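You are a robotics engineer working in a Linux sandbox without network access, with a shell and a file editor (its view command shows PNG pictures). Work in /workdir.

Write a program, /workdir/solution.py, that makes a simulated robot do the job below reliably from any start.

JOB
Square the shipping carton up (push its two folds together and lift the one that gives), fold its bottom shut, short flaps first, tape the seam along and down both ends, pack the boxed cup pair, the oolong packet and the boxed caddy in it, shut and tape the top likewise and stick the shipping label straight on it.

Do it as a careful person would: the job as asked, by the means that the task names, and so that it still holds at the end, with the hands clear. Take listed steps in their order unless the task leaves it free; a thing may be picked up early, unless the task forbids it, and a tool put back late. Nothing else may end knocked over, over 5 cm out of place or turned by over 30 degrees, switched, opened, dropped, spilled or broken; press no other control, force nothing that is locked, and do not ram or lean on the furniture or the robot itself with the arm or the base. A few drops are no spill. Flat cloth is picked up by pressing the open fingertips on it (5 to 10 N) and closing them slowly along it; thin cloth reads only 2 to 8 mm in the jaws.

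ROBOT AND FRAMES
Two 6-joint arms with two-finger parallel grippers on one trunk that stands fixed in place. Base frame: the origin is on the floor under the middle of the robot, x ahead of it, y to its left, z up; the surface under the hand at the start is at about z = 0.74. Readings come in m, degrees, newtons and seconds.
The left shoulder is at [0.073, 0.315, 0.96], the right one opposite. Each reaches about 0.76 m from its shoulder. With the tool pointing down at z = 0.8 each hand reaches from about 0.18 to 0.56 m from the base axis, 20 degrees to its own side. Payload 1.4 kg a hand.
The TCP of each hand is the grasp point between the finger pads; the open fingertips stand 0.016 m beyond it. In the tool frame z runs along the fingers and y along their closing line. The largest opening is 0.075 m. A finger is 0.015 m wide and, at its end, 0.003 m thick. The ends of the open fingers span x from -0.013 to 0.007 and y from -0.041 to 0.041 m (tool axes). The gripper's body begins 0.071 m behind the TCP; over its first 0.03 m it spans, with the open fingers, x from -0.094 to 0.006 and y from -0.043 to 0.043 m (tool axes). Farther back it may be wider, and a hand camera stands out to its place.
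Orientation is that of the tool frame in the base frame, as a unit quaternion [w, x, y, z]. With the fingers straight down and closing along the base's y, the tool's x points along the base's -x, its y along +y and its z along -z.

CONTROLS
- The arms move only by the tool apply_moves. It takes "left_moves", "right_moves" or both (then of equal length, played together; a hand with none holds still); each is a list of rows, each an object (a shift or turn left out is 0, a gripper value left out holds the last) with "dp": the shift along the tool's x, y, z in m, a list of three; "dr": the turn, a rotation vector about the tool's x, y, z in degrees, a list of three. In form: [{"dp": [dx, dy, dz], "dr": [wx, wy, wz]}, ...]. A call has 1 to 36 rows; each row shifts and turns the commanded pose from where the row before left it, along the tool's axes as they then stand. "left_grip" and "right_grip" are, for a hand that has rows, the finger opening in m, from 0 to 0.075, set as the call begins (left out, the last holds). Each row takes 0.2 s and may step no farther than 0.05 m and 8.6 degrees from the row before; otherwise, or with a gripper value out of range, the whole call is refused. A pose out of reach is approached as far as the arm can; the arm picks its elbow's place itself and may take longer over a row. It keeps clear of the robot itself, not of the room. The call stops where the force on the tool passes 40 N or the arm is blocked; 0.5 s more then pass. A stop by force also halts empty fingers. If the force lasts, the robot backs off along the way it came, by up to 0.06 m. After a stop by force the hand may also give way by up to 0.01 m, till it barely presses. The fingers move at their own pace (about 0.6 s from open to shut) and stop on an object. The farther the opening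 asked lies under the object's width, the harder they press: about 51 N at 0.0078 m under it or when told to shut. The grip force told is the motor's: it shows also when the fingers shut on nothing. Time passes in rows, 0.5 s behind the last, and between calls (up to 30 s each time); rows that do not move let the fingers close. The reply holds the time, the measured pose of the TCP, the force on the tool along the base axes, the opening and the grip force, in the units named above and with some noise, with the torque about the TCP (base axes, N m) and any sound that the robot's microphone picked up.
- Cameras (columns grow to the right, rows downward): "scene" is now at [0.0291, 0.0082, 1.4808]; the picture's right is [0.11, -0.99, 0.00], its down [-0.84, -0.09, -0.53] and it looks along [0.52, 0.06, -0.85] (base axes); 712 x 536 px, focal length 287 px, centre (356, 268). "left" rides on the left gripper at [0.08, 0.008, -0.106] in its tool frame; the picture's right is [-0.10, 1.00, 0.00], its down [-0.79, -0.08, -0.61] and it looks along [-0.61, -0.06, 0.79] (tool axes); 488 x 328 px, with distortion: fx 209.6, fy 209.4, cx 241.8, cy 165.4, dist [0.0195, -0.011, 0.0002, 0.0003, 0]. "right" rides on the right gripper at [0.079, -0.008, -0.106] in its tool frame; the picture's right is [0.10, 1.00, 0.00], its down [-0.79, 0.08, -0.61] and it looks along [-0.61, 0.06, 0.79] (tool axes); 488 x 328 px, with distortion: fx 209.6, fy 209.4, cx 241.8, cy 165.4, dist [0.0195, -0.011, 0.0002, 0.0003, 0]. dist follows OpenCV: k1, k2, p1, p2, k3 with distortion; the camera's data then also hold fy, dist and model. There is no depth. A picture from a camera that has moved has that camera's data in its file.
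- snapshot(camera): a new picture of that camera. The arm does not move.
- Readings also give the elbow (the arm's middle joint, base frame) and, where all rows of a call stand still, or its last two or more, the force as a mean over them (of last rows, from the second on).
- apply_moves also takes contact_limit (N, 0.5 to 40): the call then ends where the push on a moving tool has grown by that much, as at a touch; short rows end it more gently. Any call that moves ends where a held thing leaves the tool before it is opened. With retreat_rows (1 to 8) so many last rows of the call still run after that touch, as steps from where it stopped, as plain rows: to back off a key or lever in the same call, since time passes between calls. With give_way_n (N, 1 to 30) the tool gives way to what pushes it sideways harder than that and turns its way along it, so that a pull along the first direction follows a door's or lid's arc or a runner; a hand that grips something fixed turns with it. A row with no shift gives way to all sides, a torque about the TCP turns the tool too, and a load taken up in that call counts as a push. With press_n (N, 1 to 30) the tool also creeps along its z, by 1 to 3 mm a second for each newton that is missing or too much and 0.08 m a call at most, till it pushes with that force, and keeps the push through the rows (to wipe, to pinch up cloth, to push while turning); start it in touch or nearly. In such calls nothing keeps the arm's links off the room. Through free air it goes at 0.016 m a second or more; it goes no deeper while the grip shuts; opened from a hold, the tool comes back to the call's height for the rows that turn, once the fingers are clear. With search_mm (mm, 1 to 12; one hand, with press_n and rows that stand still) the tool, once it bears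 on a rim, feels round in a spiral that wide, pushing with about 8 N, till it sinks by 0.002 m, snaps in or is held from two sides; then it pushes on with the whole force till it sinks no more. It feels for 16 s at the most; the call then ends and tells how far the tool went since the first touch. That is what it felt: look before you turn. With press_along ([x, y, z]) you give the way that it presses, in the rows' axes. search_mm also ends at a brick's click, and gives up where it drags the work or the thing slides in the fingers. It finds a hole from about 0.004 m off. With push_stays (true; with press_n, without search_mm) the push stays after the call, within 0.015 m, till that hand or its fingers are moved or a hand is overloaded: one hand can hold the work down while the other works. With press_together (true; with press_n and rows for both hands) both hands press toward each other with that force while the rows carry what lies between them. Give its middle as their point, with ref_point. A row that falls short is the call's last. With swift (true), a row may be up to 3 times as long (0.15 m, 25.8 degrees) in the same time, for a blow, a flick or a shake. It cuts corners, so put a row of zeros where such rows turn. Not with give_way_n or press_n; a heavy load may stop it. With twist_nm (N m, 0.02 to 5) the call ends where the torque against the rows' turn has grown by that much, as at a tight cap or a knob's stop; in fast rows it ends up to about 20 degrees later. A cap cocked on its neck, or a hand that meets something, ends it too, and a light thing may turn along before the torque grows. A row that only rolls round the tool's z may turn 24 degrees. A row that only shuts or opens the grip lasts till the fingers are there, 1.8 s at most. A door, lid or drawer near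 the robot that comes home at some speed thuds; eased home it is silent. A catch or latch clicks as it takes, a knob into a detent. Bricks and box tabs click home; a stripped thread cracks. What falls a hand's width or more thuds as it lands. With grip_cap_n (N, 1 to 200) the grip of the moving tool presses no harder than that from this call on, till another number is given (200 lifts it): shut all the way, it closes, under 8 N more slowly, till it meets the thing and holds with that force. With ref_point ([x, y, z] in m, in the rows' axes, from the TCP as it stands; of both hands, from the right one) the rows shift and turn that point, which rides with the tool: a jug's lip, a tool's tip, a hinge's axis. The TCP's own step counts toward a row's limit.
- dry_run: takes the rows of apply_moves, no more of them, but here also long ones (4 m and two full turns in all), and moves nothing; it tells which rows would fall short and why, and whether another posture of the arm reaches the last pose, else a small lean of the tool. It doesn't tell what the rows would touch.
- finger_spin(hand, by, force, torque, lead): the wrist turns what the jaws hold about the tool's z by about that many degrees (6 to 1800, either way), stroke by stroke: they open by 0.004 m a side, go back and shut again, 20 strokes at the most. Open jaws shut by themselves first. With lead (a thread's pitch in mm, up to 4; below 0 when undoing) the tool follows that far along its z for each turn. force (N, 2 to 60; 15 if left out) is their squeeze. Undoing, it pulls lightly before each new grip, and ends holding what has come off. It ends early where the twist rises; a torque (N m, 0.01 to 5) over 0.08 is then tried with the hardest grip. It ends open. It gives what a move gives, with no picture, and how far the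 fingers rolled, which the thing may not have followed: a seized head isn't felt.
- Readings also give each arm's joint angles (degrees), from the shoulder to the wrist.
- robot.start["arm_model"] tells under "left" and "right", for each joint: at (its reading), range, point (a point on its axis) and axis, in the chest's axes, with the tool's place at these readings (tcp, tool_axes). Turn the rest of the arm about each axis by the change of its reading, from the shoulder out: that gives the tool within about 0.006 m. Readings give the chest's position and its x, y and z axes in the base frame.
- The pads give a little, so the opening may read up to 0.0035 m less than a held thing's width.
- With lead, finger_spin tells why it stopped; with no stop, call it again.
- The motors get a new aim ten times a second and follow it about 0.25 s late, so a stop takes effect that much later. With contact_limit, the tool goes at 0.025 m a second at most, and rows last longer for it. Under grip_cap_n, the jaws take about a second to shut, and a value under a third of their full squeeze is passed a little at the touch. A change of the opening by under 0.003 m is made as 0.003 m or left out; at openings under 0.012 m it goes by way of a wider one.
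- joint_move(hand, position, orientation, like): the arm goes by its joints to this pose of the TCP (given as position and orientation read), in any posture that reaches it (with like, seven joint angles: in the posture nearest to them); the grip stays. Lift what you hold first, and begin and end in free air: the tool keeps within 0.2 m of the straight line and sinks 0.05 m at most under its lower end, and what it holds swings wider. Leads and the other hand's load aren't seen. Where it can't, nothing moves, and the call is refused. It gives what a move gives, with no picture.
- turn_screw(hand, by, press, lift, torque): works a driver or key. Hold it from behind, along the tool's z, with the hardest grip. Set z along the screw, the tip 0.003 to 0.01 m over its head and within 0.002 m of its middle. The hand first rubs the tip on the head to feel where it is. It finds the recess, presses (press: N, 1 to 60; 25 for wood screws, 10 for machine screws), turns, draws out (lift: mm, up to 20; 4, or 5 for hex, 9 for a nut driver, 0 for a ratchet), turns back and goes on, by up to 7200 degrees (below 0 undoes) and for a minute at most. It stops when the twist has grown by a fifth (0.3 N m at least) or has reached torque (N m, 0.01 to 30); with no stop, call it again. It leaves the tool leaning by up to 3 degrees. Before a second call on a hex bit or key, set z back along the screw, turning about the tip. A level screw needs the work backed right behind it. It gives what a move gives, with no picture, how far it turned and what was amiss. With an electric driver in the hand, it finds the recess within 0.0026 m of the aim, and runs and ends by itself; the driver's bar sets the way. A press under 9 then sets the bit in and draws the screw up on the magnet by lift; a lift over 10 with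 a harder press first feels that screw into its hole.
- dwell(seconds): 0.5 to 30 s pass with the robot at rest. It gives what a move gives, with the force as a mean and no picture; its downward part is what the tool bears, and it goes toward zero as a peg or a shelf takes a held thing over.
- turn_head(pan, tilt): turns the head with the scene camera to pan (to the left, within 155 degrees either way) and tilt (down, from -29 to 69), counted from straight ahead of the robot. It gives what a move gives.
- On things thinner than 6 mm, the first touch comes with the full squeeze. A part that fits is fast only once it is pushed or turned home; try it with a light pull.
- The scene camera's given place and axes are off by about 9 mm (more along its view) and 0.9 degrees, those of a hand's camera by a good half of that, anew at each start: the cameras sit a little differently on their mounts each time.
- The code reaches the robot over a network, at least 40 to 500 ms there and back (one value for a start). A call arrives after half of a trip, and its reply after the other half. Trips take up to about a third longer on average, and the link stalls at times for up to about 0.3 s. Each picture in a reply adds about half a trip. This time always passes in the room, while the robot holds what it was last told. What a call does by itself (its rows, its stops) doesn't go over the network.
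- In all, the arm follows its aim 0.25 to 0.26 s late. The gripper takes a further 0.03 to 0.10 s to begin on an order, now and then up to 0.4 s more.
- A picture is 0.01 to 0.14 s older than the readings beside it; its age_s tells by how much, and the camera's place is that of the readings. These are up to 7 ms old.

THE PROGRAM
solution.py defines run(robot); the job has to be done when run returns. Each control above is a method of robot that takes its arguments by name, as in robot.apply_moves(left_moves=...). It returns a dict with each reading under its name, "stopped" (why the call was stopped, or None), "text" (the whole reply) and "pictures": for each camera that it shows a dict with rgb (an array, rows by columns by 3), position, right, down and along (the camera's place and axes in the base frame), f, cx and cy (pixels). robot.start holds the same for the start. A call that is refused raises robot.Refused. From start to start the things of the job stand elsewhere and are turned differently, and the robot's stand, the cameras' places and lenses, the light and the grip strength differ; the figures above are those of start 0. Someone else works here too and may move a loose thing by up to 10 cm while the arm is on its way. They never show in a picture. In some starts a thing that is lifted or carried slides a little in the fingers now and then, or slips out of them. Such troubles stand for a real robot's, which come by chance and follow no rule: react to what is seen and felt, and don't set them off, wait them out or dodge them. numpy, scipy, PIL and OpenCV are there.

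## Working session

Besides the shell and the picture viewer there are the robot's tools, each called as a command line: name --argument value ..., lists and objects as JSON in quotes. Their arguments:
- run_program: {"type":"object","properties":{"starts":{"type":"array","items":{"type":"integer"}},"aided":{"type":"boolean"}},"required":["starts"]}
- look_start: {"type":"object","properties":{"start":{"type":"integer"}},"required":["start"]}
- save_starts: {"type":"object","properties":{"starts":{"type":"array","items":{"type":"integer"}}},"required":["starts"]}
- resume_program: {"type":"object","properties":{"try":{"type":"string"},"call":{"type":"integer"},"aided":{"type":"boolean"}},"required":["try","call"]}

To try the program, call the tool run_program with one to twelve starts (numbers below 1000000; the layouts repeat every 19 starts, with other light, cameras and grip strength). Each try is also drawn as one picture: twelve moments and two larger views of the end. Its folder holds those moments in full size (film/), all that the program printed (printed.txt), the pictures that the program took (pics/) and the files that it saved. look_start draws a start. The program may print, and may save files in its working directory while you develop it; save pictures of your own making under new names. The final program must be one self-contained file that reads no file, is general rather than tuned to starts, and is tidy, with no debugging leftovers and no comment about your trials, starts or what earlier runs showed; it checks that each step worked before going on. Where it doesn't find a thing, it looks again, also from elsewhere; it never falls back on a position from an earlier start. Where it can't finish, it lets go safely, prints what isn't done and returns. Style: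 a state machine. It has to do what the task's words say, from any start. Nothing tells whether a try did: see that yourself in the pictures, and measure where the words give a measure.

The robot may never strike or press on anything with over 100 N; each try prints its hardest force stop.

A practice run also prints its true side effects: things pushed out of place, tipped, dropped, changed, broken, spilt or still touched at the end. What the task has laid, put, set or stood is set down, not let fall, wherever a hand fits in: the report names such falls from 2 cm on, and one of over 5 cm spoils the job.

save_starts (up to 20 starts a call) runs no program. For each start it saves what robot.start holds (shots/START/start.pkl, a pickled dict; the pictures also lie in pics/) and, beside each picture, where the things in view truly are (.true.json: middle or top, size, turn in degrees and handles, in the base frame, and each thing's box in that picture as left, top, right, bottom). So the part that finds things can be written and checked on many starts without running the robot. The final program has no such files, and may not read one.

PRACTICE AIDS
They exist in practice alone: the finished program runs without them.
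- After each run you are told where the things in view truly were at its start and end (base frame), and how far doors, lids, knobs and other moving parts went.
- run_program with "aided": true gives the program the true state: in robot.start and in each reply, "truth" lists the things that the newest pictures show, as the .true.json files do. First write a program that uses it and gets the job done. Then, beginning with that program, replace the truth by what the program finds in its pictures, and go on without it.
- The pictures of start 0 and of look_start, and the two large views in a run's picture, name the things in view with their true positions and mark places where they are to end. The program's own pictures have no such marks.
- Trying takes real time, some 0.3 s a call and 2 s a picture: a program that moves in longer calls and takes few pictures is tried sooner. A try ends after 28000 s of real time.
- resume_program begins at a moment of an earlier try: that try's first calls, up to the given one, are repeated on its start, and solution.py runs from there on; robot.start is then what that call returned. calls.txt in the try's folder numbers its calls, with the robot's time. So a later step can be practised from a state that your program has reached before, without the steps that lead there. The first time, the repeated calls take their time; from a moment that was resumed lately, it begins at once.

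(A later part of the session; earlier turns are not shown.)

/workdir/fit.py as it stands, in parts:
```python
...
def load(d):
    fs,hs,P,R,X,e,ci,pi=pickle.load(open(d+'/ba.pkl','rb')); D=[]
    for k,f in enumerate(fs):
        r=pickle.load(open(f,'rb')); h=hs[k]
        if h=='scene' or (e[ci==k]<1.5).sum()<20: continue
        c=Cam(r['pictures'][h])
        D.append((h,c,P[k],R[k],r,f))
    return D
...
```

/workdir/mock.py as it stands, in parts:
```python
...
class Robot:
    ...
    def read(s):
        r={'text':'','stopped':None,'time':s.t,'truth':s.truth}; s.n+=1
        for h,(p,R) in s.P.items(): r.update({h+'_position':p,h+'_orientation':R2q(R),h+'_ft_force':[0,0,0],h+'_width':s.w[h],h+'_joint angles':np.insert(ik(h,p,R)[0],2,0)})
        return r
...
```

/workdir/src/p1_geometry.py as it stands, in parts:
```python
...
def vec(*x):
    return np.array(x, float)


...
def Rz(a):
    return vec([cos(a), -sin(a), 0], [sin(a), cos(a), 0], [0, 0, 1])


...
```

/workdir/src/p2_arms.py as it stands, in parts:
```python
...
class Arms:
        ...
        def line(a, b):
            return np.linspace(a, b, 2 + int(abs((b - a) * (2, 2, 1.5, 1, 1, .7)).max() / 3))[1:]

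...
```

```bash
cd /workdir; cat load.py replay.py mock2.py grid.py last.sh lg.sh src/x_collect.py; ls runs | tail -30; ls tmp | head -50; cat shots/2/pics/*scene*.true.json | head -c 3500
```

```text
import glob,pickle,time,sys,os,json
for f in sorted(glob.glob('/workdir/src/p[0-9]*.py')): exec(compile(open(f).read(),f,'exec'))
np.set_printoptions(precision=3,suppress=True,linewidth=190)
exec(open('/workdir/load.py').read())
class Rep:
    def snapshot(s,camera): return {'pictures':{camera:s.pic}}
def replay(d,keep=lambda k:True):
    out,mount=pickle.load(open(d+'/cal.pkl','rb')); r=Rep(); r.start=pickle.load(open('/workdir/shots/%s/start.pkl'%d.split('start')[1],'rb'))
    A=Arms(r); E=Eyes(r,A); T={}
    def look(o):
        for h in HANDS: A[h].read=REST-A[h].error(REST); A[h].width=0; A[h].lead=np.zeros(6)
        if o['cam']!='scene': A[o['cam']].read=o['read']; A[o['cam']].lead=o['lead']
        r.pic=o['pic']; return E.look(o['cam'])
    V=[look(out[0])]; shots=[]
    for k,o in enumerate(out[1:-1]):
        if keep(k): V.append(look(o)); shots.append((o['cam'],A[o['cam']].q,o['lead']))
    X=E.solve(V,shots)
    for o in out[:-1]:
        for t in o.get('truth') or []: T[t['name']]=t
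    return A,E,X,[look(o) for o in out[:-1]],T
if __name__=='__main__':
    for d in sys.argv[1:]:
        A,E,X,V,T=replay(d); print(d,len(X),E.white)
        pickle.dump((X,[v.__dict__ for v in V],T),open(d+'/views.pkl','wb'))
        for name,keep in(('half',lambda k:k%2==0),('3/4',lambda k:k%4!=1)):
            B,E2,X2,V2,_=replay(d,keep); o=[]
            for h in HANDS:
                q=ik(h,tips((.4,.1*SIDE[h],.82),pointing(-90*SIDE[h],35)))[0]; o.append(1000*(fk(h,q+A[h].offset)[0]-fk(h,q+B[h].offset)[0]))
            P=vec(.4,0,.82); print('  ',name,np.round(o,1).tolist(),np.round(1000*(P-V2[0].at_height(V[0].pixels(P),.82)),1))
import pickle,sys,os,copy
import numpy as np
class Mock:
    class Refused(Exception): pass
    def __init__(s,G,start):
        s.G=G; s.start=pickle.load(open(f'/workdir/shots/{start}/start.pkl','rb')); s.r={k:v for k,v in s.start.items() if k not in('pictures','arm_model')}
        s.cmd={h:G['fk'](h,np.delete(s.start[h+'_joint angles'],2)) for h in G['HANDS']}; s.calls=0; s.pics=0; s.r['text']=''
    def apply_moves(s,**k):
        G=s.G; s.calls+=1; n=set()
        for h in G['HANDS']:
            rows=k.get(h+'_moves')
            if h+'_grip' in k: assert rows and 0<=k[h+'_grip']<=.075; s.r[h+'_width']=k[h+'_grip']
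            if not rows: continue
            n.add(len(rows)); assert 0<len(rows)<=36
            for r in rows:
                assert np.linalg.norm(r['dp'])<=.05 and np.linalg.norm(r['dr'])<=8.6
                s.cmd[h]=G['on'](s.cmd[h],(np.array(r['dp']),G['rotmat'](r['dr'])))
            q=G['ik'](h,s.cmd[h])[0]; a=s.arms[h] if hasattr(s,'arms') else None
            if a: q=q-a.lead*a.friction-np.degrees(G['torques'](h,q,a.push,a.point)/G['STIFFNESS'])
            s.r[h+'_joint angles']=list(np.insert(q,2,0))
        assert len(n)==1; s.r['time']+=.2*n.pop()+.8
        return dict(s.r)
    def dwell(s,seconds): s.r['time']+=seconds; s.calls+=1; return dict(s.r)
    def turn_head(s,**k): return dict(s.r)
    def snapshot(s,camera): s.pics+=1; return dict(stopped=None,text='',pictures={camera:s.start['pictures'][camera]})
if __name__=='__main__':
    os.chdir('/workdir/tmp'); G={}; exec(compile(open('/workdir/solution.py').read(),'/workdir/solution.py','exec'),G)
    for st in sys.argv[1:]:
        m=Mock(G,st); G['run'](m); print(st,'calls',m.calls,'pics',m.pics,'time',round(m.r['time']))
import sys,cv2,numpy as np
# grid.py out cols scale files...
out,cols,sc=sys.argv[1],int(sys.argv[2]),float(sys.argv[3]); ims=[]
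for f in sys.argv[4:]:
    crop=None
    if ':' in f: f,c=f.split(':'); crop=list(map(int,c.split(',')))
    im=cv2.imread(f)
    if im is None: continue
    if crop: im=im[crop[1]:crop[3],crop[0]:crop[2]]
    im=cv2.resize(im,None,fx=sc,fy=sc,interpolation=cv2.INTER_CUBIC if sc>1 else cv2.INTER_AREA)
    cv2.putText(im,f.split('/')[-1][:-4],(3,14),0,.5,(0,255,255),1); ims.append(im)
H=max(i.shape[0] for i in ims);W=max(i.shape[1] for i in ims)
ims=[cv2.copyMakeBorder(i,0,H-i.shape[0],0,W-i.shape[1],0) for i in ims]
while len(ims)%cols: ims.append(ims[0]*0)
cv2.imwrite(out,np.vstack([np.hstack(ims[i:i+cols]) for i in range(0,len(ims),cols)]))
#!/bin/bash
ls -d runs/* | tail -1
#!/bin/bash
# lg.sh [run] [t|b]: which flaps to keep
d=$(./last.sh); [ -n "$1" ] && [ "$1" != . ] && d=$(ls -d runs/$1*)
x=t; [ "$2" = t ] && x=b
cut -c1-230 $d/log.txt | sed "s/front c //; s/tilt.*|//; s/ [bflr]${x}f=[-0-9]*//g; s/ bw=[0-9]*//; s/ rw=[0-9]*//"
import pickle,time
def run(robot):
    t0=time.time()
    A=Arms(robot); S=robot.start; out=[]
    mount={h:on(inverse(fk(h,A[h].read)),camera_pose(S['pictures'][h])) for h in HANDS}
    p,R=camera_pose(S['pictures']['scene']); f=p+R[:,2]*(.8-p[2])/R[2,2]; focus=unit(f*[1,1,0])*.6+[0,0,.83]
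    low=[box(BASE,(-1,-1,0),(1,1,.865))]
    A.travel({h:fk(h,REST) for h in HANDS},near_zone(focus),{h:0 for h in HANDS})
    def snap(c):
        r=robot.snapshot(camera=c); a=A[c] if c!='scene' else None
        out.append(dict(cam=c,pic=r['pictures'][c],truth=r.get('truth'),**({} if a is None else dict(read=a.read.copy(),lead=a.lead.copy(),cmd=ik(c,a.command)[0]))))
    snap('scene')
    for h in HANDS:
        for P in calibration_poses(h,mount[h],focus,16):
            try: A.travel({h:P},near_zone(focus)); snap(h)
            except Setback as e: print(h,e)
        A.park(near_zone(focus),[h])
    snap('scene')
    pickle.dump((out,mount),open('cal.pkl','wb')); print('real',time.time()-t0)
039_start2
040_start2
041_start2
042_start2
043_start2
044_start2
045_start2
046_start2
047_start2
048_start2
049_start2
050_start2
051_start2
052_start2
053_start2
054_start2
055_start2
056_start2
057_start2
058_start2
059_start2
060_start13
060_start4
060_start7
060_start8
061_start13
061_start4
061_start7
061_start8
062_start4
 pair_l.pkl
 pair_l.png
 pair_m.pkl
 pair_m.png
 pair_n_l.pkl
 pair_n_l.png
 pair_n_s.pkl
 pair_n_s.png
 pair_o_l.pkl
 pair_o_l.png
 pair_o_s.pkl
 pair_o_s.png
 pair_p_l.pkl
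 pair_p_l.png
 pair_p_s.pkl
 pair_p_s.png
a.png
a_l.pkl
a_l.png
a_r.pkl
a_r.png
a_s.pkl
a_s.png
aa_l.pkl
aa_l.png
aa_r.pkl
aa_r.png
aa_s.pkl
aa_s.png
acket_l.pkl
acket_l.png
acket_m.pkl
acket_m.png
acket_n_l.pkl
acket_n_l.png
acket_n_s.pkl
acket_n_s.png
acket_o_l.pkl
acket_o_l.png
acket_o_s.pkl
acket_o_s.png
acket_p_l.pkl
acket_p_l.png
acket_p_s.pkl
acket_p_s.png
all.png
b.png
b_l.pkl
b_l.png
b_r.pkl
{"time_s": 0.0, "things": [{"name": "shipping carton", "centre": [0.451, 0.109, 0.742], "size": [0.2, 0.096, 0.004], "yaw": -90.0, "tilt": 0, "foot_top_z": [0.74, 0.743]}, {"name": "boxed cup pair", "centre": [0.312, 0.384, 0.759], "size": [0.104, 0.054, 0.038], "yaw": -35.0, "tilt": 0, "foot_top_z": [0.74, 0.778], "box": [213, 288, 264, 333]}, {"name": "shipping carton inside", "top": [0.408, 0.109, 0.813], "size": [0.188, 0.128], "yaw": -90.0}, {"name": "oolong packet", "centre": [0.453, 0.318, 0.757], "size": [0.088, 0.05, 0.034], "yaw": 132.0, "tilt": 0, "foot_top_z": [0.74, 0.774], "box": [263, 255, 301, 286]}, {"name": "boxed caddy", "centre": [0.554, 0.417, 0.76], "size": [0.054, 0.054, 0.04], "yaw": -129.0, "tilt": 0, "foot_top_z": [0.74, 0.78], "box": [258, 226, 276, 250]}, {"name": "shipping label", "centre": [0.628, -0.335, 0.815], "size": [0.062, 0.1, 0.0], "yaw": -90.0, "tilt": 0, "foot_top_z": [0.814, 0.816]}, {"name": "shipping carton back bottom flap", "centre": [0.366, -0.03, 0.751], "handles": [[0.339, -0.063, 0.751]], "moves": "turns", "axis": [0.0, -1.0, 0.0], "pivot": [0.402, -0.031, 0.751], "now": 0.0, "shut_open": [90.0, 0.0], "box": [361, 304, 440, 344]}, {"name": "millstone lid", "centre": [0.345, 0.51, 0.752], "size": [0.058, 0.058, 0.024], "yaw": 90.0, "tilt": 0, "foot_top_z": [0.74, 0.764], "box": [190, 282, 213, 302]}, {"name": "shipping carton back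 wall", "centre": [0.45, -0.031, 0.751], "moves": "turns", "axis": [-1.0, 0.0, 0.0], "pivot": [0.449, -0.131, 0.749], "now": 178.0, "shut_open": [90.0, 0.0], "box": [365, 273, 407, 311]}, {"name": "shipping carton front bottom flap", "centre": [0.367, 0.109, 0.742], "handles": [[0.34, 0.142, 0.742]], "moves": "turns", "axis": [0.0, 1.0, 0.0], "pivot": [0.402, 0.109, 0.742], "now": 0.0, "shut_open": [90.0, 0.0], "box": [308, 304, 382, 334]}, {"name": "millstone bowl", "centre": [0.475, 0.524, 0.771], "size": [0.083, 0.06, 0.062], "yaw": -30.0, "tilt": 0, "foot_top_z": [0.74, 0.802], "box": [197, 235, 228, 266]}, {"name": "shipping carton left bottom flap", "centre": [0.371, 0.14, 0.748], "handles": [[0.343, 0.117, 0.749]], "moves": "turns", "axis": [0.0, -1.0, 0.03], "pivot": [0.406, 0.139, 0.748], "now": 0.0, "shut_open": [90.0, 0.0], "box": [308, 293, 364, 327]}, {"name": "shipping carton left wall", "centre": [0.451, 0.139, 0.748], "moves": "turns", "axis": [-1.0, 0.0, 0.0], "pivot": [0.45, 0.069, 0.749], "now": 2.0, "shut_open": [90.0, 0.0], "box": [315, 267, 372, 302]}, {"name": "infuser basket", "centre": [0.335, 0.6, 0.758], "size": [0.057, 0.057, 0.037], "yaw": 90.0, "tilt": 0, "foot_top_z": [0.74, 0.777], "box": [163, 276, 180, 298]}, {"name": "shipping carton back top flap", "centre": [0.534, -0.031, 0.751], "handles": [[0.561, -0.031, 0.751]], "moves": "turns", "axis": [0.0, 1.0, 0.0], "pivot": [0.498, -0.031, 0.751], "now": 0.0, "shut_open": [90.0, 0.0], "box": [373, 253, 414, 276]}, {"name": "shipping carton left top flap", "centre": [0.531, 0.139, 0.748], "handles": [[0.558, 0.139, 0.748]], "moves": "turns", "axis": [0.0, 1.0, -0.03], "pivot": [0.495, 0.139, 0.748], "now": 0.0, "shut_open": [90.0, 0.0], "box": [325, 248, 375, 274]}]}
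```

```bash
cd /workdir; for f in e9 e10 e32 e33 e34 e35 e36 e37 e38; do echo "#### $f"; cat $f.py; done; ls runs/059_start2 runs/059_start2/pics | head -60
```

```text
#### e9
def run(robot):
    b=Bot(robot)
    C,Z=square(b)
    def at(th,r=.142,dy=0,tilt=42,t=TIP):
        a=math.radians(th); return tip(C+Z@[0,dy-.1-r*math.cos(a),.7435+r*math.sin(a)],Z@Rx(tilt)@DOWN,t)
    L0=b.aim['left'][0]
    def step(th,F,dy=0,**k):
        t=math.radians(th); d=Z@unit([0,.2+.14*math.cos(t),-.14*math.sin(t)])
        g=k.pop('grip',None)
        b.go(step=.012,left=(L0+Z@[0,dy,0],None),right=at(th,dy=dy,**k),push={'left':-F*d*[1,1,0],'right':F*d},grip=g); b.carton('t%d'%th)
    for th,F in((12,14),(20,12),(30,9),(45,6),(60,4)): step(th,F)
    step(75,3,-.03,grip={'right':.035},t=A([-.003,0,.004]),r=.144)
    step(90,3,-.06,t=A([-.003,0,.004]),r=.144)
    step(112,2,-.09,t=A([-.003,0,.006]),r=.144)
    b.mark('a')
    b.snap('left','fork')
    b.go(step=.012,left=b.rel('left',[0,.02,.012]),right=at(120,.144,-.09,36,A([-.003,0,.008])),push={'left':[0,0,0],'right':[0,0,-5]}); b.carton()
    b.go(left=([.3,.4,.9],DOWN))
    for top in(130,150,170):
        b.go(step=.012,right=[at(th,.144,-.09,30,A([-.003,0,.01])) for th in range(120,top+1,10)],push={'right':[0,0,-3]}); b.carton('o%d'%top)
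        if top==150: b.snap('left','fork2')
        b.go(step=.012,right=[at(th,.146,-.09,36,A([-.003,0,.008])) for th in range(top,115,-10)],push={'right':[0,0,-1]}); b.carton()
        if top<150: continue
        b.go(step=.012,right=[at(th,.15,-.09,42,A([-.003,0,.006])) for th in range(110,49,-10)],push={'right':[0,0,0]}); b.carton('r%d'%top)
        robot.dwell(seconds=10); b.carton()
        break
    b.mark('b')
#### e10
def run(robot):
    b=Bot(robot)
    c=A([.454,.045,.813]); ph=20
    b.go(grip={'left':0,'right':0},**multi([roll_poses(c+[0,0,.1],.16,ph),roll_poses(c,.125,ph)]))
    b.settle('left','right'); b.carton('a')
    b.go(step=.008,**roll_poses(c,.1035,ph))
    b.go(rows=3,left=(None,None),right=(None,None),push={'left':[0,-6,0],'right':[0,6,0]}); b.carton('b')
    c2=A([.42,.02,.90])
    b.go(step=.015,**roll_poses(c2,.1035,ph)); b.carton('c')
    b.go(turn=6,**multi([roll_poses(c2,.1035,ph+k) for k in (15,30,45)])); b.carton('d')
    b.go(turn=6,**multi([roll_poses(c2,.1035,ph+k) for k in (60,75,90)])); b.carton('e')
    b.mark('a')
    b.go(step=.008,**roll_poses(c2-[0,0,.043],.1035,ph+90)); b.carton('f')
    b.go(rows=3,left=(None,None),right=(None,None),push={'left':[0,0,0],'right':[0,0,0]})
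    b.go(step=.01,**roll_poses(c2-[0,0,.043],.14,ph+90)); b.carton('g'); b.dump()
    b.mark('b')
#### e32
def good(b,n):
    b.snap('scene'); t=b.truth[n]; return A(t['centre']),t['yaw'],A(t['size'])
def fetch(b,n,tilt=-18,off=0):
    c,yaw,size=good(b,n); best=None
    for k in range(4) if size[0]<size[1]+.005 else (0,2):
        az=(yaw+90*k+180)%360-180; R=tool_R(az,tilt); p=c+[0,0,size[2]/2+.002]-Rz(az)@[off,0,0]
        m=min(ik('left',p+[0,0,d],R)[1] for d in(0,.08))
        if best is None or m>best[0]: best=m,(p,R),az
    log('fetch',n,best[0],best[2]); P=best[1]
    b.go(joints=True,grip={'left':.075},left=up(P,.08)); b.go(left=up(P,.035)); b.settle('left')
    b.go(step=.01,left=P); b.settle('left'); b.go(hold=4,grip={'left':0},left=(None,None),kw={'grip_cap_n':15})
    b.go(step=.01,left=up(P,.03)); b.go(left=up(P,.08)); b.snap('left',n[-5:]+'_l'); b.dump(n)
    return size
def place(b,n,size,sg,u,floor):
    C,Z=box_now(b,0); w=b.last['left_width']
    P=lambda z,t=18: (C+Z@[0,u,z],Z@tool_R(-90*sg,-t))
    top=easy('left',lambda i,j:P(.9075+size[2]+.02,18-abs(i)),(2,0),need=3)
    b.go(joints=True,left=[(A([.36,.3,.97]),DOWN),top]); b.settle('left'); b.snap('left',n[-5:]+'_m'); b.dump(n)
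    z=floor+size[2]+.002
    b.go(step=.012,left=P(.89)); b.carton(n[-5:]+'_n',('scene','left')); b.dump(n)
    b.go(step=.012,left=P(z+.015)); b.settle('left'); b.carton(n[-5:]+'_o',('scene','left')); b.dump(n)
    b.go(step=.005,left=P(z)); b.go(hold=3,left=(None,None),grip={'left':min(.075,w+.014)})
    b.go(step=.012,left=[P(.89),top]); b.carton(n[-5:]+'_p',('scene','left')); b.dump(n)
    b.go(joints=True,left=(A([.36,.3,.97]),DOWN))
def run(robot):
    b=Bot(robot)
    turn_to(b,.862,(.38,.06),-20,-1); b.quiet=False
    b.go(joints=True,right=([.3,-.3,.98],DOWN),left=([.33,.3,.98],DOWN)); b.mark('a')
    s=fetch(b,'boxed cup pair'); place(b,'boxed cup pair',s,1,.037,.747); b.mark('b')
    s=fetch(b,'oolong packet'); place(b,'oolong packet',s,1,.037,.785); b.mark('c')
#### e33
def good(b,n):
    b.snap('scene'); t=b.truth[n]; return A(t['centre']),t['yaw'],A(t['size'])

def grasp_for(c,yaw,size,want):
    """the grip nearest to the wanted tilt that the arm reaches"""
    for tilt in range(want,48,3):
        best=None
        for k in range(4) if size[0]<size[1]+.005 else (0,2):
            az=(yaw+90*k+180)%360-180; R=tool_R(az,tilt); p=c+[0,0,size[2]/2+.002]
            m=min(ik('left',p+[0,0,d],R)[1] for d in(0,.06))
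            if best is None or m>best[0]: best=m,(p,R),az,tilt
        if best[0]>5: return best
def take(b,P):
    b.trim['left']*=0
    b.go(joints=True,grip={'left':.075},left=up(P,.06)); b.go(left=up(P,.035)); b.settle('left')
    b.go(step=.01,left=P); b.settle('left'); b.go(hold=4,grip={'left':0},left=(None,None),kw={'grip_cap_n':15})
    b.go(step=.01,left=up(P,.03)); b.go(left=up(P,.06))
def fetch(b,n,want):
    c,yaw,size=good(b,n); m,P,az,tilt=grasp_for(c,yaw,size,want); log('fetch',n,m,az,tilt); take(b,P); b.snap('left',n[-5:]+'_l'); b.dump(n)
    if tilt>want+7:
        Q=(A([.36,.32,P[0][2]]),tool_R(0,tilt))
        b.go(joints=True,left=up(Q,.06)); b.go(left=up(Q,.015)); b.settle('left'); b.go(step=.005,left=Q)
        b.go(hold=3,left=(None,None),grip={'left':.075}); b.go(left=up(Q,.06)); b.go(joints=True,left=(A([.3,.4,.95]),DOWN))
        if 'MOCK' in globals(): b.truth[n].update(centre=[.36,.32,.76],yaw=0)
        return fetch(b,n,want)
    return size
def place(b,n,size,sg,u,floor,T):
    C,Z=box_now(b,0); w=b.last['left_width']; b.quiet=False
    P=lambda z,t=T: (C+Z@[.003,u,z],Z@Ry(3)@tool_R(-90*sg,-t))
    top=easy('left',lambda i,j:P(.9075+size[2]+.02,T-abs(i)),(2,0),need=3)
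    b.go(joints=True,left=[(A([.36,.3,.97]),DOWN),top]); b.settle('left'); b.snap('left',n[-5:]+'_m'); b.dump(n)
    z=floor+size[2]+.002
    b.go(step=.012,left=P(z+.035)); b.settle('left'); b.carton(n[-5:]+'_o',('scene','left')); b.dump(n)
    for d in(.025,.018,.012,.006):
        b.go(step=.004,left=P(z+d)); b.snap('left'); b.dump(n)
    b.go(hold=3,left=(None,None),grip={'left':min(.075,w+.012)})
    b.go(step=.012,left=[P(.89),top]); b.carton(n[-5:]+'_p',('scene','left')); b.dump(n); b.dump('oolong')
    b.go(joints=True,left=(A([.36,.3,.97]),DOWN))
def run(robot):
    b=Bot(robot); b.quiet=True
    s=fetch(b,'boxed caddy',-13); b.mark('a'); place(b,'boxed caddy',s,-1,-.063,.747,13); b.mark('b')
#### e34
def run(robot):
    b=Bot(robot)
    for h in HANDS: b.trim[h]*=0
    turn_to(b,.862,(.39,.07),0,-1); b.mark('z')
    close_flaps(b,.8355,'right','left')
#### e35
def run(robot):
    b=Bot(robot); z=.8355
    for h in HANDS: b.trim[h]*=0
    turn_to(b,.862,(.40,-.02),60); b.mark('a')
    for h in HANDS: b.trim[h]*=0
    b.quiet=True
    b.go(joints=True,right=([.36,-.25,.95],DOWN))
    get_gun(b)
    b.go(joints=True,right=gun_at([.44,-.25,.87],0,Rz(30)))
    C,Z=box_now(b,z); bridge(b,C,Z)
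    C,Z=box_now(b,z); b.v['CZ']=C,Z
    b.go(right=gun_at(C+Z@[-.01,-.14,-.045],5,Z)); b.settle('right'); b.carton('aa',('scene','left','right'))
    b.mark('b')
    tape(b,C,Z); b.mark('c')
#### e36
def look(b,h,name,target,dist,az,el,off=18):
    P=easy(h,lambda i,j:view(h,target,dist,az+i,el+j,off,0),(4,3),n=10,need=4)
    b.go(joints=True,**{h:P}); b.snap(h,name)
def run(robot):
    b=Bot(robot); b.at['right']=TIP; b.quiet=True
    fr=lambda c,y:(A(c)+Rz(y)@[.1415,-.0505,0],Rz(y))
    C,Z=b.v['CZ']
    put_gun(b,fr([.402,-.282,.769],-57),fr([.422,-.293,.769],-2)); b.mark('a')
    turn_to(b,.862,(.41,.03),0); b.mark('b')
    C,Z=box_now(b,.79)
    look(b,'left','l',C+[0,.1,0],.15,100,25); b.go(joints=True,left=([.33,.3,1.0],DOWN))
    look(b,'right','r',C+[0,-.1,0],.15,-100,30); b.go(joints=True,right=([.36,-.3,.98],DOWN))
    look(b,'right','f1',[.6,-.335,.81],.16,180,35)
    look(b,'right','f2',[.6,-.335,.81],.16,130,15)
    b.go(joints=True,right=([.36,-.3,.98],DOWN))
    look(b,'left','lf',[.63,.03,.80],.16,175,35); b.go(joints=True,left=([.33,.3,1.0],DOWN)); b.mark('c')
#### e37
def run(robot):
    b=Bot(robot); b.at['right']=TIP; b.quiet=True
    for h in HANDS: b.trim[h]*=0
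    carry(b,.8355,(.40,.03),5); b.go(joints=True,left=([.33,.25,1.0],DOWN),right=([.36,-.25,.98],DOWN)); b.mark('a')
    b.quiet=False
    E=A([.578,-.335,.815]); SD=1
    P=lambda d,z=0,p=25: tip(E+[d,0,z],flat_R(0,p,SD))
    b.go(joints=True,grip={'right':.024},right=[P(-.04,.06),P(-.02,.006)]); b.settle('right')
    b.go(joints=True,left=easy('left',lambda i,j:view('left',E+[0,0,0],.33,115+i,22+j,22),(4,3),need=3))
    def see(n): b.snap('right',n+'_r'); b.snap('left',n+'_l'); b.dump('label')
    see('a')
    b.go(step=.005,right=P(.014,0)); b.settle('right'); see('b')
    b.go(hold=4,grip={'right':0},right=(None,None),kw={'grip_cap_n':15}); see('c'); b.mark('b')
    b.go(step=.004,right=P(.004,.015)); see('d')
    b.go(step=.006,right=P(-.02,.04)); see('e')
    b.go(step=.01,right=P(-.08,.07)); see('f'); b.mark('c')
#### e38
def run(robot):
    b=Bot(robot); b.quiet=True
    b.go(joints=True,left=([.33,.3,1.0],DOWN))
    C,Z=box_now(b,.841); V=-.036
    def P(th,p=28,du=0,dz=0): a=math.radians(th); return tip(C+Z@[V,.05-.087*math.cos(a)+du,.087*math.sin(a)+.002+dz],Z@flat_R(90,p,1))
    def see(n):
        b.truth={}; b.snap('right',n+'_r'); b.snap('scene',n+'_s'); b.snap('left',n+'_l'); t=b.truth.get('shipping label')
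        if t: log(n,'label',np.round((A(t['centre'])-C)@Z*1000),t['yaw'],t['tilt'],t['foot_top_z'],'carton',b.truth.get('shipping carton',{}).get('centre'))
    b.go(joints=True,right=[([.42,-.2,.95],flat_R(45,28,1)),P(35,dz=.03)]); b.settle('right'); b.quiet=False
    b.go(joints=True,left=easy('left',lambda i,j:view('left',C+Z@[V,0,0],.24,130+i,35+j,22),(4,3),need=3)); see('a'); b.mark('a')
    b.go(step=.005,right=P(35)); see('b')
    b.go(step=.005,right=[P(28),P(20)]); see('c')
    b.go(step=.005,right=[P(12),P(4)]); see('d'); b.mark('b')
    D=lambda u,z,v=V: tip(C+Z@[v,u,z],Z@tool_R(-90,25))
    b.go(joints=True,grip={'left':.03},left=D(.03,.04)); b.settle('left')
    b.go(step=.008,left=D(.03,.002)); b.go(rows=3,left=D(.03,0),push={'left':[0,0,-6]}); see('e')
    b.go(rows=3,grip={'right':.014},right=P(4,dz=.005)); see('f')
    b.go(step=.004,right=P(4,du=-.02,dz=.004)); see('g')
    b.go(step=.01,right=P(4,du=-.06,dz=.03)); see('h')
    for u in(.01,-.015,-.04):
        b.go(step=.01,left=[b.rel('left',[0,0,.012]),D(u,.012)],push={'left':[0,0,0]}); b.go(rows=4,hold=2,left=D(u,0),push={'left':[0,0,-6]})
    b.go(left=D(0,.08),push={'left':[0,0,0]})
    b.go(joints=True,left=easy('left',lambda i,j:view('left',C+Z@[V,0,0],.2,130+i,35+j,22),(4,3),need=3)); see('i'); b.mark('c')
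runs/059_start2:
a_l.pkl
a_l.png
a_r.pkl
a_r.png
a_s.pkl
a_s.png
b_l.pkl
b_l.png
b_r.pkl
b_r.png
b_s.pkl
b_s.png
c_l.pkl
c_l.png
c_r.pkl
c_r.png
c_s.pkl
c_s.png
calls.txt
d_l.pkl
d_l.png
d_r.pkl
d_r.png
d_s.pkl
d_s.png
e_l.pkl
e_l.png
e_r.pkl
e_r.png
e_s.pkl
e_s.png
f_l.pkl
f_l.png
f_r.pkl
f_r.png
f_s.pkl
f_s.png
film
film.png
g_l.pkl
g_l.png
g_r.pkl
g_r.png
g_s.pkl
g_s.png
h_l.pkl
h_l.png
h_r.pkl
h_r.png
h_s.pkl
h_s.png
i_l.pkl
i_l.png
i_r.pkl
i_r.png
i_s.pkl
i_s.png
log.txt
mark_a.pkl
```

View /workdir/start0/pics/000_scene.png

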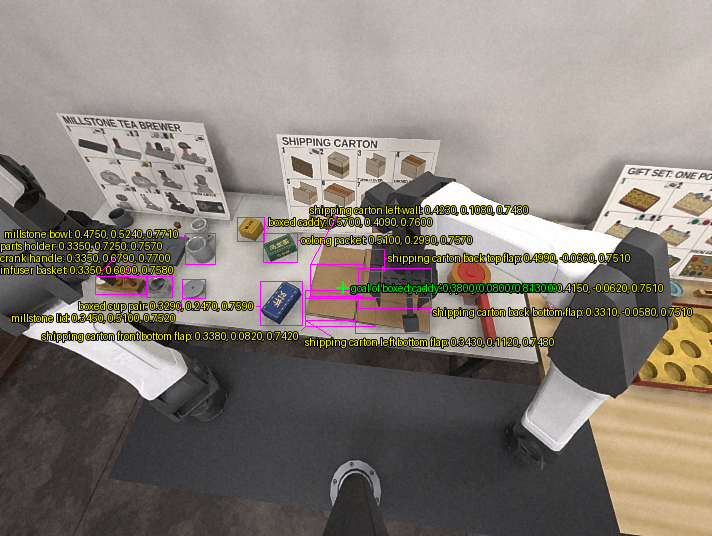

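```bash
cd /workdir; cat > t.py <<'E'
exec(open('load.py').read())
X,V,T=pickle.load(open('runs/061_start4/views.pkl','rb'))
print(len(X),len(V),[v['name'] for v in V][:3])
for n,t in T.items(): print(n,{k:v for k,v in t.items() if k in('centre','yaw','size','now')})
ims=[]
for v in V[1:33:3]:
    im=v['rgb'].copy(); im[v['hidden']]//=2; ims.append(im)
ims.append(cv2.resize(V[0]['rgb'],(488,328)))
cv2.imwrite('tmp/a.png',np.vstack([np.hstack(ims[i:i+3]) for i in range(0,12,3)])[:,:,::-1])
cv2.imwrite('tmp/b.png',cv2.resize(V[0]['rgb'][120:400,100:620],None,fx=2.5,fy=2.5,interpolation=cv2.INTER_CUBIC)[:,:,::-1])
E
python3 t.py
```

```text
521 33 ['scene', 'left', 'left']
shipping carton {'centre': [0.476, 0.105, 0.742], 'size': [0.2, 0.096, 0.004], 'yaw': -76.0}
boxed cup pair {'centre': [0.46, 0.397, 0.759], 'size': [0.104, 0.054, 0.038], 'yaw': -154.0}
shipping carton inside {'size': [0.188, 0.128], 'yaw': -76.0}
oolong packet {'centre': [0.589, 0.274, 0.757], 'size': [0.088, 0.05, 0.034], 'yaw': 7.0}
boxed caddy {'centre': [0.68, 0.384, 0.76], 'size': [0.054, 0.054, 0.04], 'yaw': 14.0}
shipping label {'centre': [0.734, -0.338, 0.815], 'size': [0.062, 0.1, 0.0], 'yaw': -90.0}
tasting cup {'centre': [0.42, -0.5, 0.754], 'size': [0.048, 0.048, 0.028], 'yaw': 90.0}
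millstone lid {'centre': [0.445, 0.51, 0.752], 'size': [0.058, 0.058, 0.024], 'yaw': 90.0}
infuser basket {'centre': [0.435, 0.6, 0.758], 'size': [0.057, 0.057, 0.037], 'yaw': 90.0}
shipping carton left bottom flap {'centre': [0.391, 0.115, 0.748], 'now': 0.0}
shipping carton front bottom flap {'centre': [0.395, 0.085, 0.742], 'now': 0.0}
shipping carton left wall {'centre': [0.469, 0.135, 0.748], 'now': 2.0}
red tape gun {'centre': [0.529, -0.243, 0.769], 'size': [0.307, 0.125, 0.058], 'yaw': 1.0}
shipping carton left top flap {'centre': [0.546, 0.154, 0.748], 'now': 0.0}
carton leaflet {'centre': [0.748, 0.055, 0.886], 'size': [0.42, 0.131, 0.292], 'yaw': -95.0}
shipping carton front top flap {'centre': [0.557, 0.126, 0.742], 'now': 0.0}
shipping carton back bottom flap {'centre': [0.428, -0.05, 0.751], 'now': 0.0}
shipping carton right bottom flap {'centre': [0.439, -0.079, 0.744], 'now': -0.0}
shipping carton back wall {'centre': [0.51, -0.03, 0.751], 'now': 178.0}
shipping carton back top flap {'centre': [0.591, -0.01, 0.751], 'now': 0.0}
millstone bowl {'centre': [0.575, 0.524, 0.771], 'size': [0.083, 0.06, 0.062], 'yaw': -30.0}
shipping carton right wall {'centre': [0.517, -0.06, 0.744], 'now': 2.0}
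crank handle {'centre': [0.435, 0.679, 0.77], 'size': [0.015, 0.015, 0.053], 'yaw': 90.0}
shipping carton right top flap {'centre': [0.594, -0.04, 0.744], 'now': -0.0}
```

View /workdir/tmp/a.png

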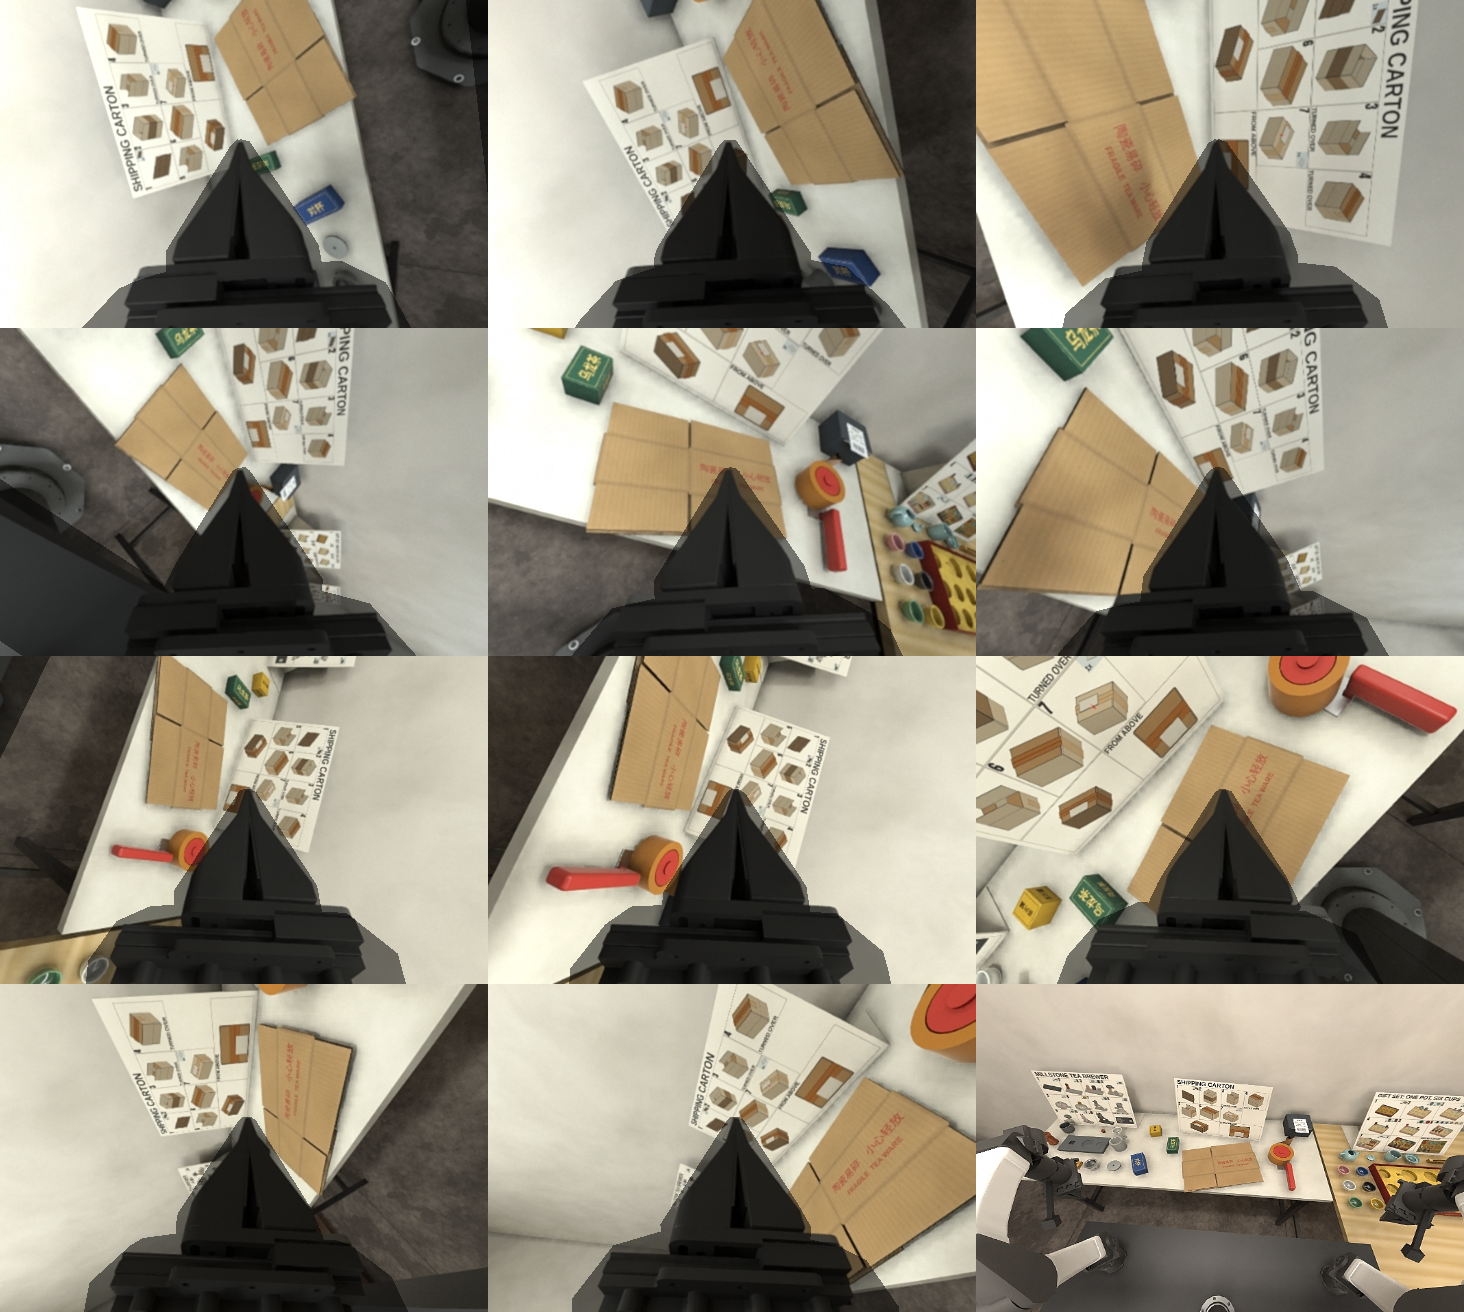

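View /workdir/tmp/b.png

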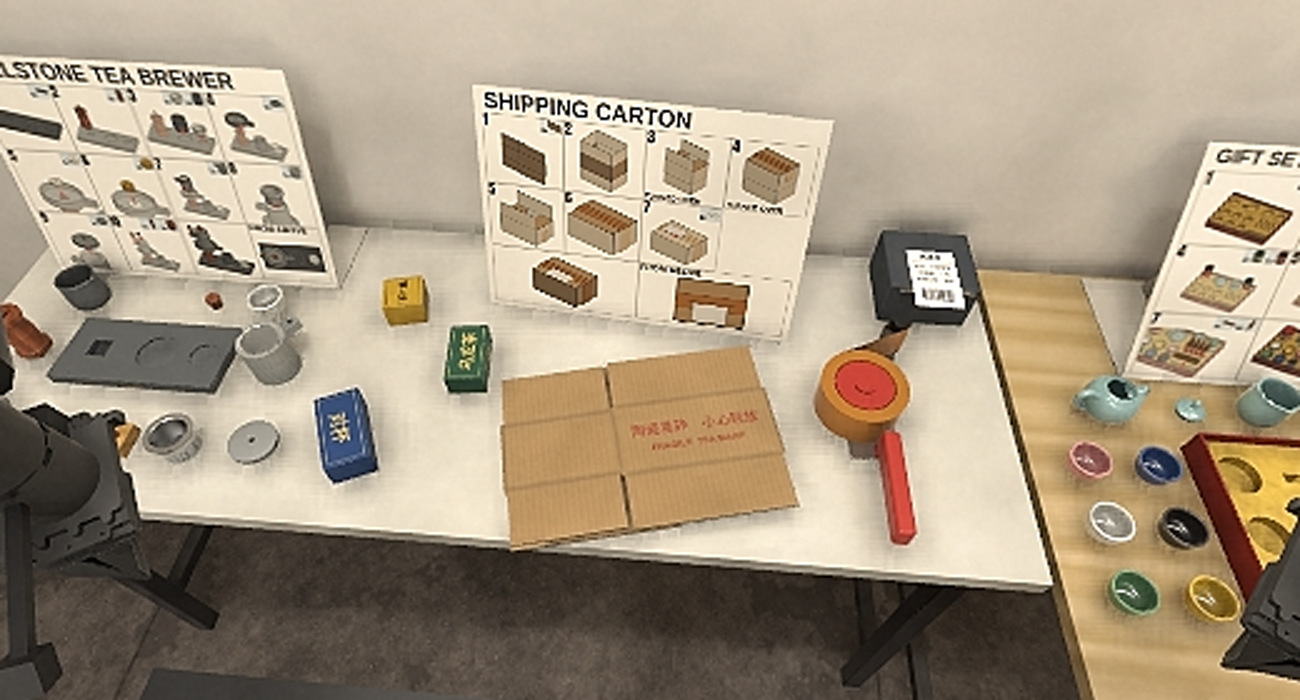

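```bash
cd /workdir; cat > lay.py <<'E'
exec(open('/workdir/load.py').read())
def layout(k):
    T={}
    for f in glob.glob(f'/workdir/shots/{k}/pics/*.true.json'):
        for t in json.load(open(f))['things']: T[t['name']]=t
    return T
if __name__=='__main__':
  ims=[]
  for k in range(19):
    T=layout(k); im=np.full((270,400,3),255,np.uint8); px=lambda p:(int(210-p[1]*340),int(310-p[0]*340))
    def rect(c,s,yaw,col):
        P=[vec(*c[:2],0)+Rz(yaw)@vec(a*s[0]/2,b*s[1]/2,0) for a,b in((1,1),(1,-1),(-1,-1),(-1,1))]
        cv2.polylines(im,[np.array([px(p) for p in P])],True,col,1)
    o=f'{k:2d}'
    for n,t in T.items():
        if n=='shipping carton':
            psi=t['yaw']+90; c=vec(*t['centre'])+Rz(psi)@vec(0,-.07,0); rect(c,(.24,.34),psi,(0,120,200)); o+=f' carton {c[0]:.3f} {c[1]:.3f} {psi:.0f}'
        elif 'shipping carton' in n or 'size' not in t: pass
        else:
            col={'boxed cup pair':(255,0,0),'oolong packet':(0,160,0),'boxed caddy':(0,200,230),'red tape gun':(0,0,255)}.get(n,(90,90,90))
            rect(t['centre'],t['size'],t['yaw'],col)
    for n in('shipping label','red tape gun','boxed cup pair','oolong packet','boxed caddy','carton leaflet'):
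        t=T.get(n); o+=' | '+(f"{t['centre'][0]:.2f} {t['centre'][1]:.2f} {t['yaw']:4.0f}" if t else ' '*14)
    print(o)
    if 'shipping label' in T:
        L=T['shipping label']['centre']; cv2.line(im,px((L[0]-.38,.6)),px((L[0]-.38,L[1]-.1)),(0,0,0),1); cv2.line(im,px((L[0]-.38,L[1]-.1)),px((L[0]+.1,L[1]-.1)),(0,0,0),1)
        cv2.line(im,px((L[0]-.02,L[1]+.22)),px((L[0]-.02,L[1]+.64)),(200,0,200),1)
    cv2.line(im,px((.178,.56)),px((.178,-.56)),(200,200,200),1); cv2.circle(im,px((.4,0)),2,(0,0,0),-1)
    cv2.putText(im,str(k),(5,20),0,.7,(0,0,0),2); ims.append(cv2.copyMakeBorder(im,1,0,1,0,0))
  ims.append(ims[0]*0)
  cv2.imwrite('tmp/a.png',np.vstack([np.hstack(ims[i:i+4]) for i in range(0,20,4)]))
E
python3 lay.py
```

```text
 0 carton 0.418 0.008 -3 |                |                | 0.33 0.25  157 | 0.51 0.30  -54 | 0.57 0.41  164 |               
 1 carton 0.444 -0.074 14 | 0.68 -0.39  -90 | 0.48 -0.34    0 | 0.47 0.31  175 | 0.52 0.21   43 | 0.58 0.32  152 |               
 2 carton 0.451 0.039 0 | 0.63 -0.34  -90 |                | 0.31 0.38  -35 | 0.45 0.32  132 | 0.55 0.42 -129 |               
 3 carton 0.363 0.134 27 |                | 0.38 -0.15   -2 | 0.28 0.43 -117 | 0.48 0.34   88 | 0.45 0.52  -99 |               
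 4 carton 0.493 0.037 14 | 0.73 -0.34  -90 |                | 0.46 0.40 -154 | 0.59 0.27    7 | 0.68 0.38   14 |               
 5 carton 0.485 0.055 0 | 0.68 -0.28  -90 | 0.48 -0.24    0 | 0.40 0.32  -71 | 0.57 0.32 -108 | 0.66 0.37   99 |               
 6 carton 0.324 -0.102 -4 | 0.58 -0.43  -91 |                | 0.30 0.20 -160 | 0.42 0.12  171 | 0.46 0.24    9 |               
 7 | 0.13 -0.62 -134 |                | 0.33 0.06 -136 | 0.44 -0.05  150 | 0.55 -0.10  110 | 0.39 -0.41 -134
 8 carton 0.361 0.042 25 | 0.58 -0.27  -88 | 0.38 -0.24    0 | 0.35 0.41  -32 | 0.37 0.29   94 | 0.27 0.30  158 | 0.59 0.20  -86
 9 carton 0.426 -0.087 8 | 0.63 -0.42  -91 |                | 0.38 0.28  160 | 0.36 0.17   26 | 0.50 0.28  -13 |               
10 carton 0.485 0.005 0 | 0.68 -0.34  -90 |                | 0.58 0.24  -38 | 0.47 0.32   71 | 0.64 0.34  -95 |               
11 carton 0.374 0.044 1 | 0.58 -0.34  -87 | 0.38 -0.23    1 | 0.38 0.38  131 | 0.57 0.38  -46 | 0.37 0.27 -126 |               
12 | 0.53 -0.43  -90 |                | 0.23 0.18  -90 | 0.32 0.21   65 | 0.46 0.20 -139 |               
13 carton 0.314 -0.037 0 | 0.54 -0.27  -90 |                | 0.31 0.40  -68 | 0.22 0.21  -74 | 0.42 0.28   53 |               
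14 carton 0.359 0.151 30 | 0.58 -0.24  -89 | 0.38 -0.19    0 | 0.29 0.46  -79 | 0.38 0.47   79 | 0.54 0.42   18 |               
15 carton 0.417 0.104 12 | 0.63 -0.23  -89 | 0.43 -0.18    2 | 0.34 0.38  157 | 0.32 0.50 -164 | 0.52 0.47 -132 |               
16 carton 0.294 -0.019 -16 | 0.53 -0.32  -94 | 0.33 -0.29   -1 | 0.25 0.29   83 | 0.36 0.34  108 | 0.41 0.22   -2 | 0.55 0.13  -86
17 carton 0.385 0.005 0 | 0.58 -0.34  -90 |                | 0.26 0.33  117 | 0.49 0.25  159 | 0.47 0.36 -118 |               
18 carton 0.389 -0.018 8 | 0.58 -0.34  -90 | 0.38 -0.25    1 | 0.41 0.25  -29 | 0.52 0.37  176 | 0.38 0.41  -20 |               
```

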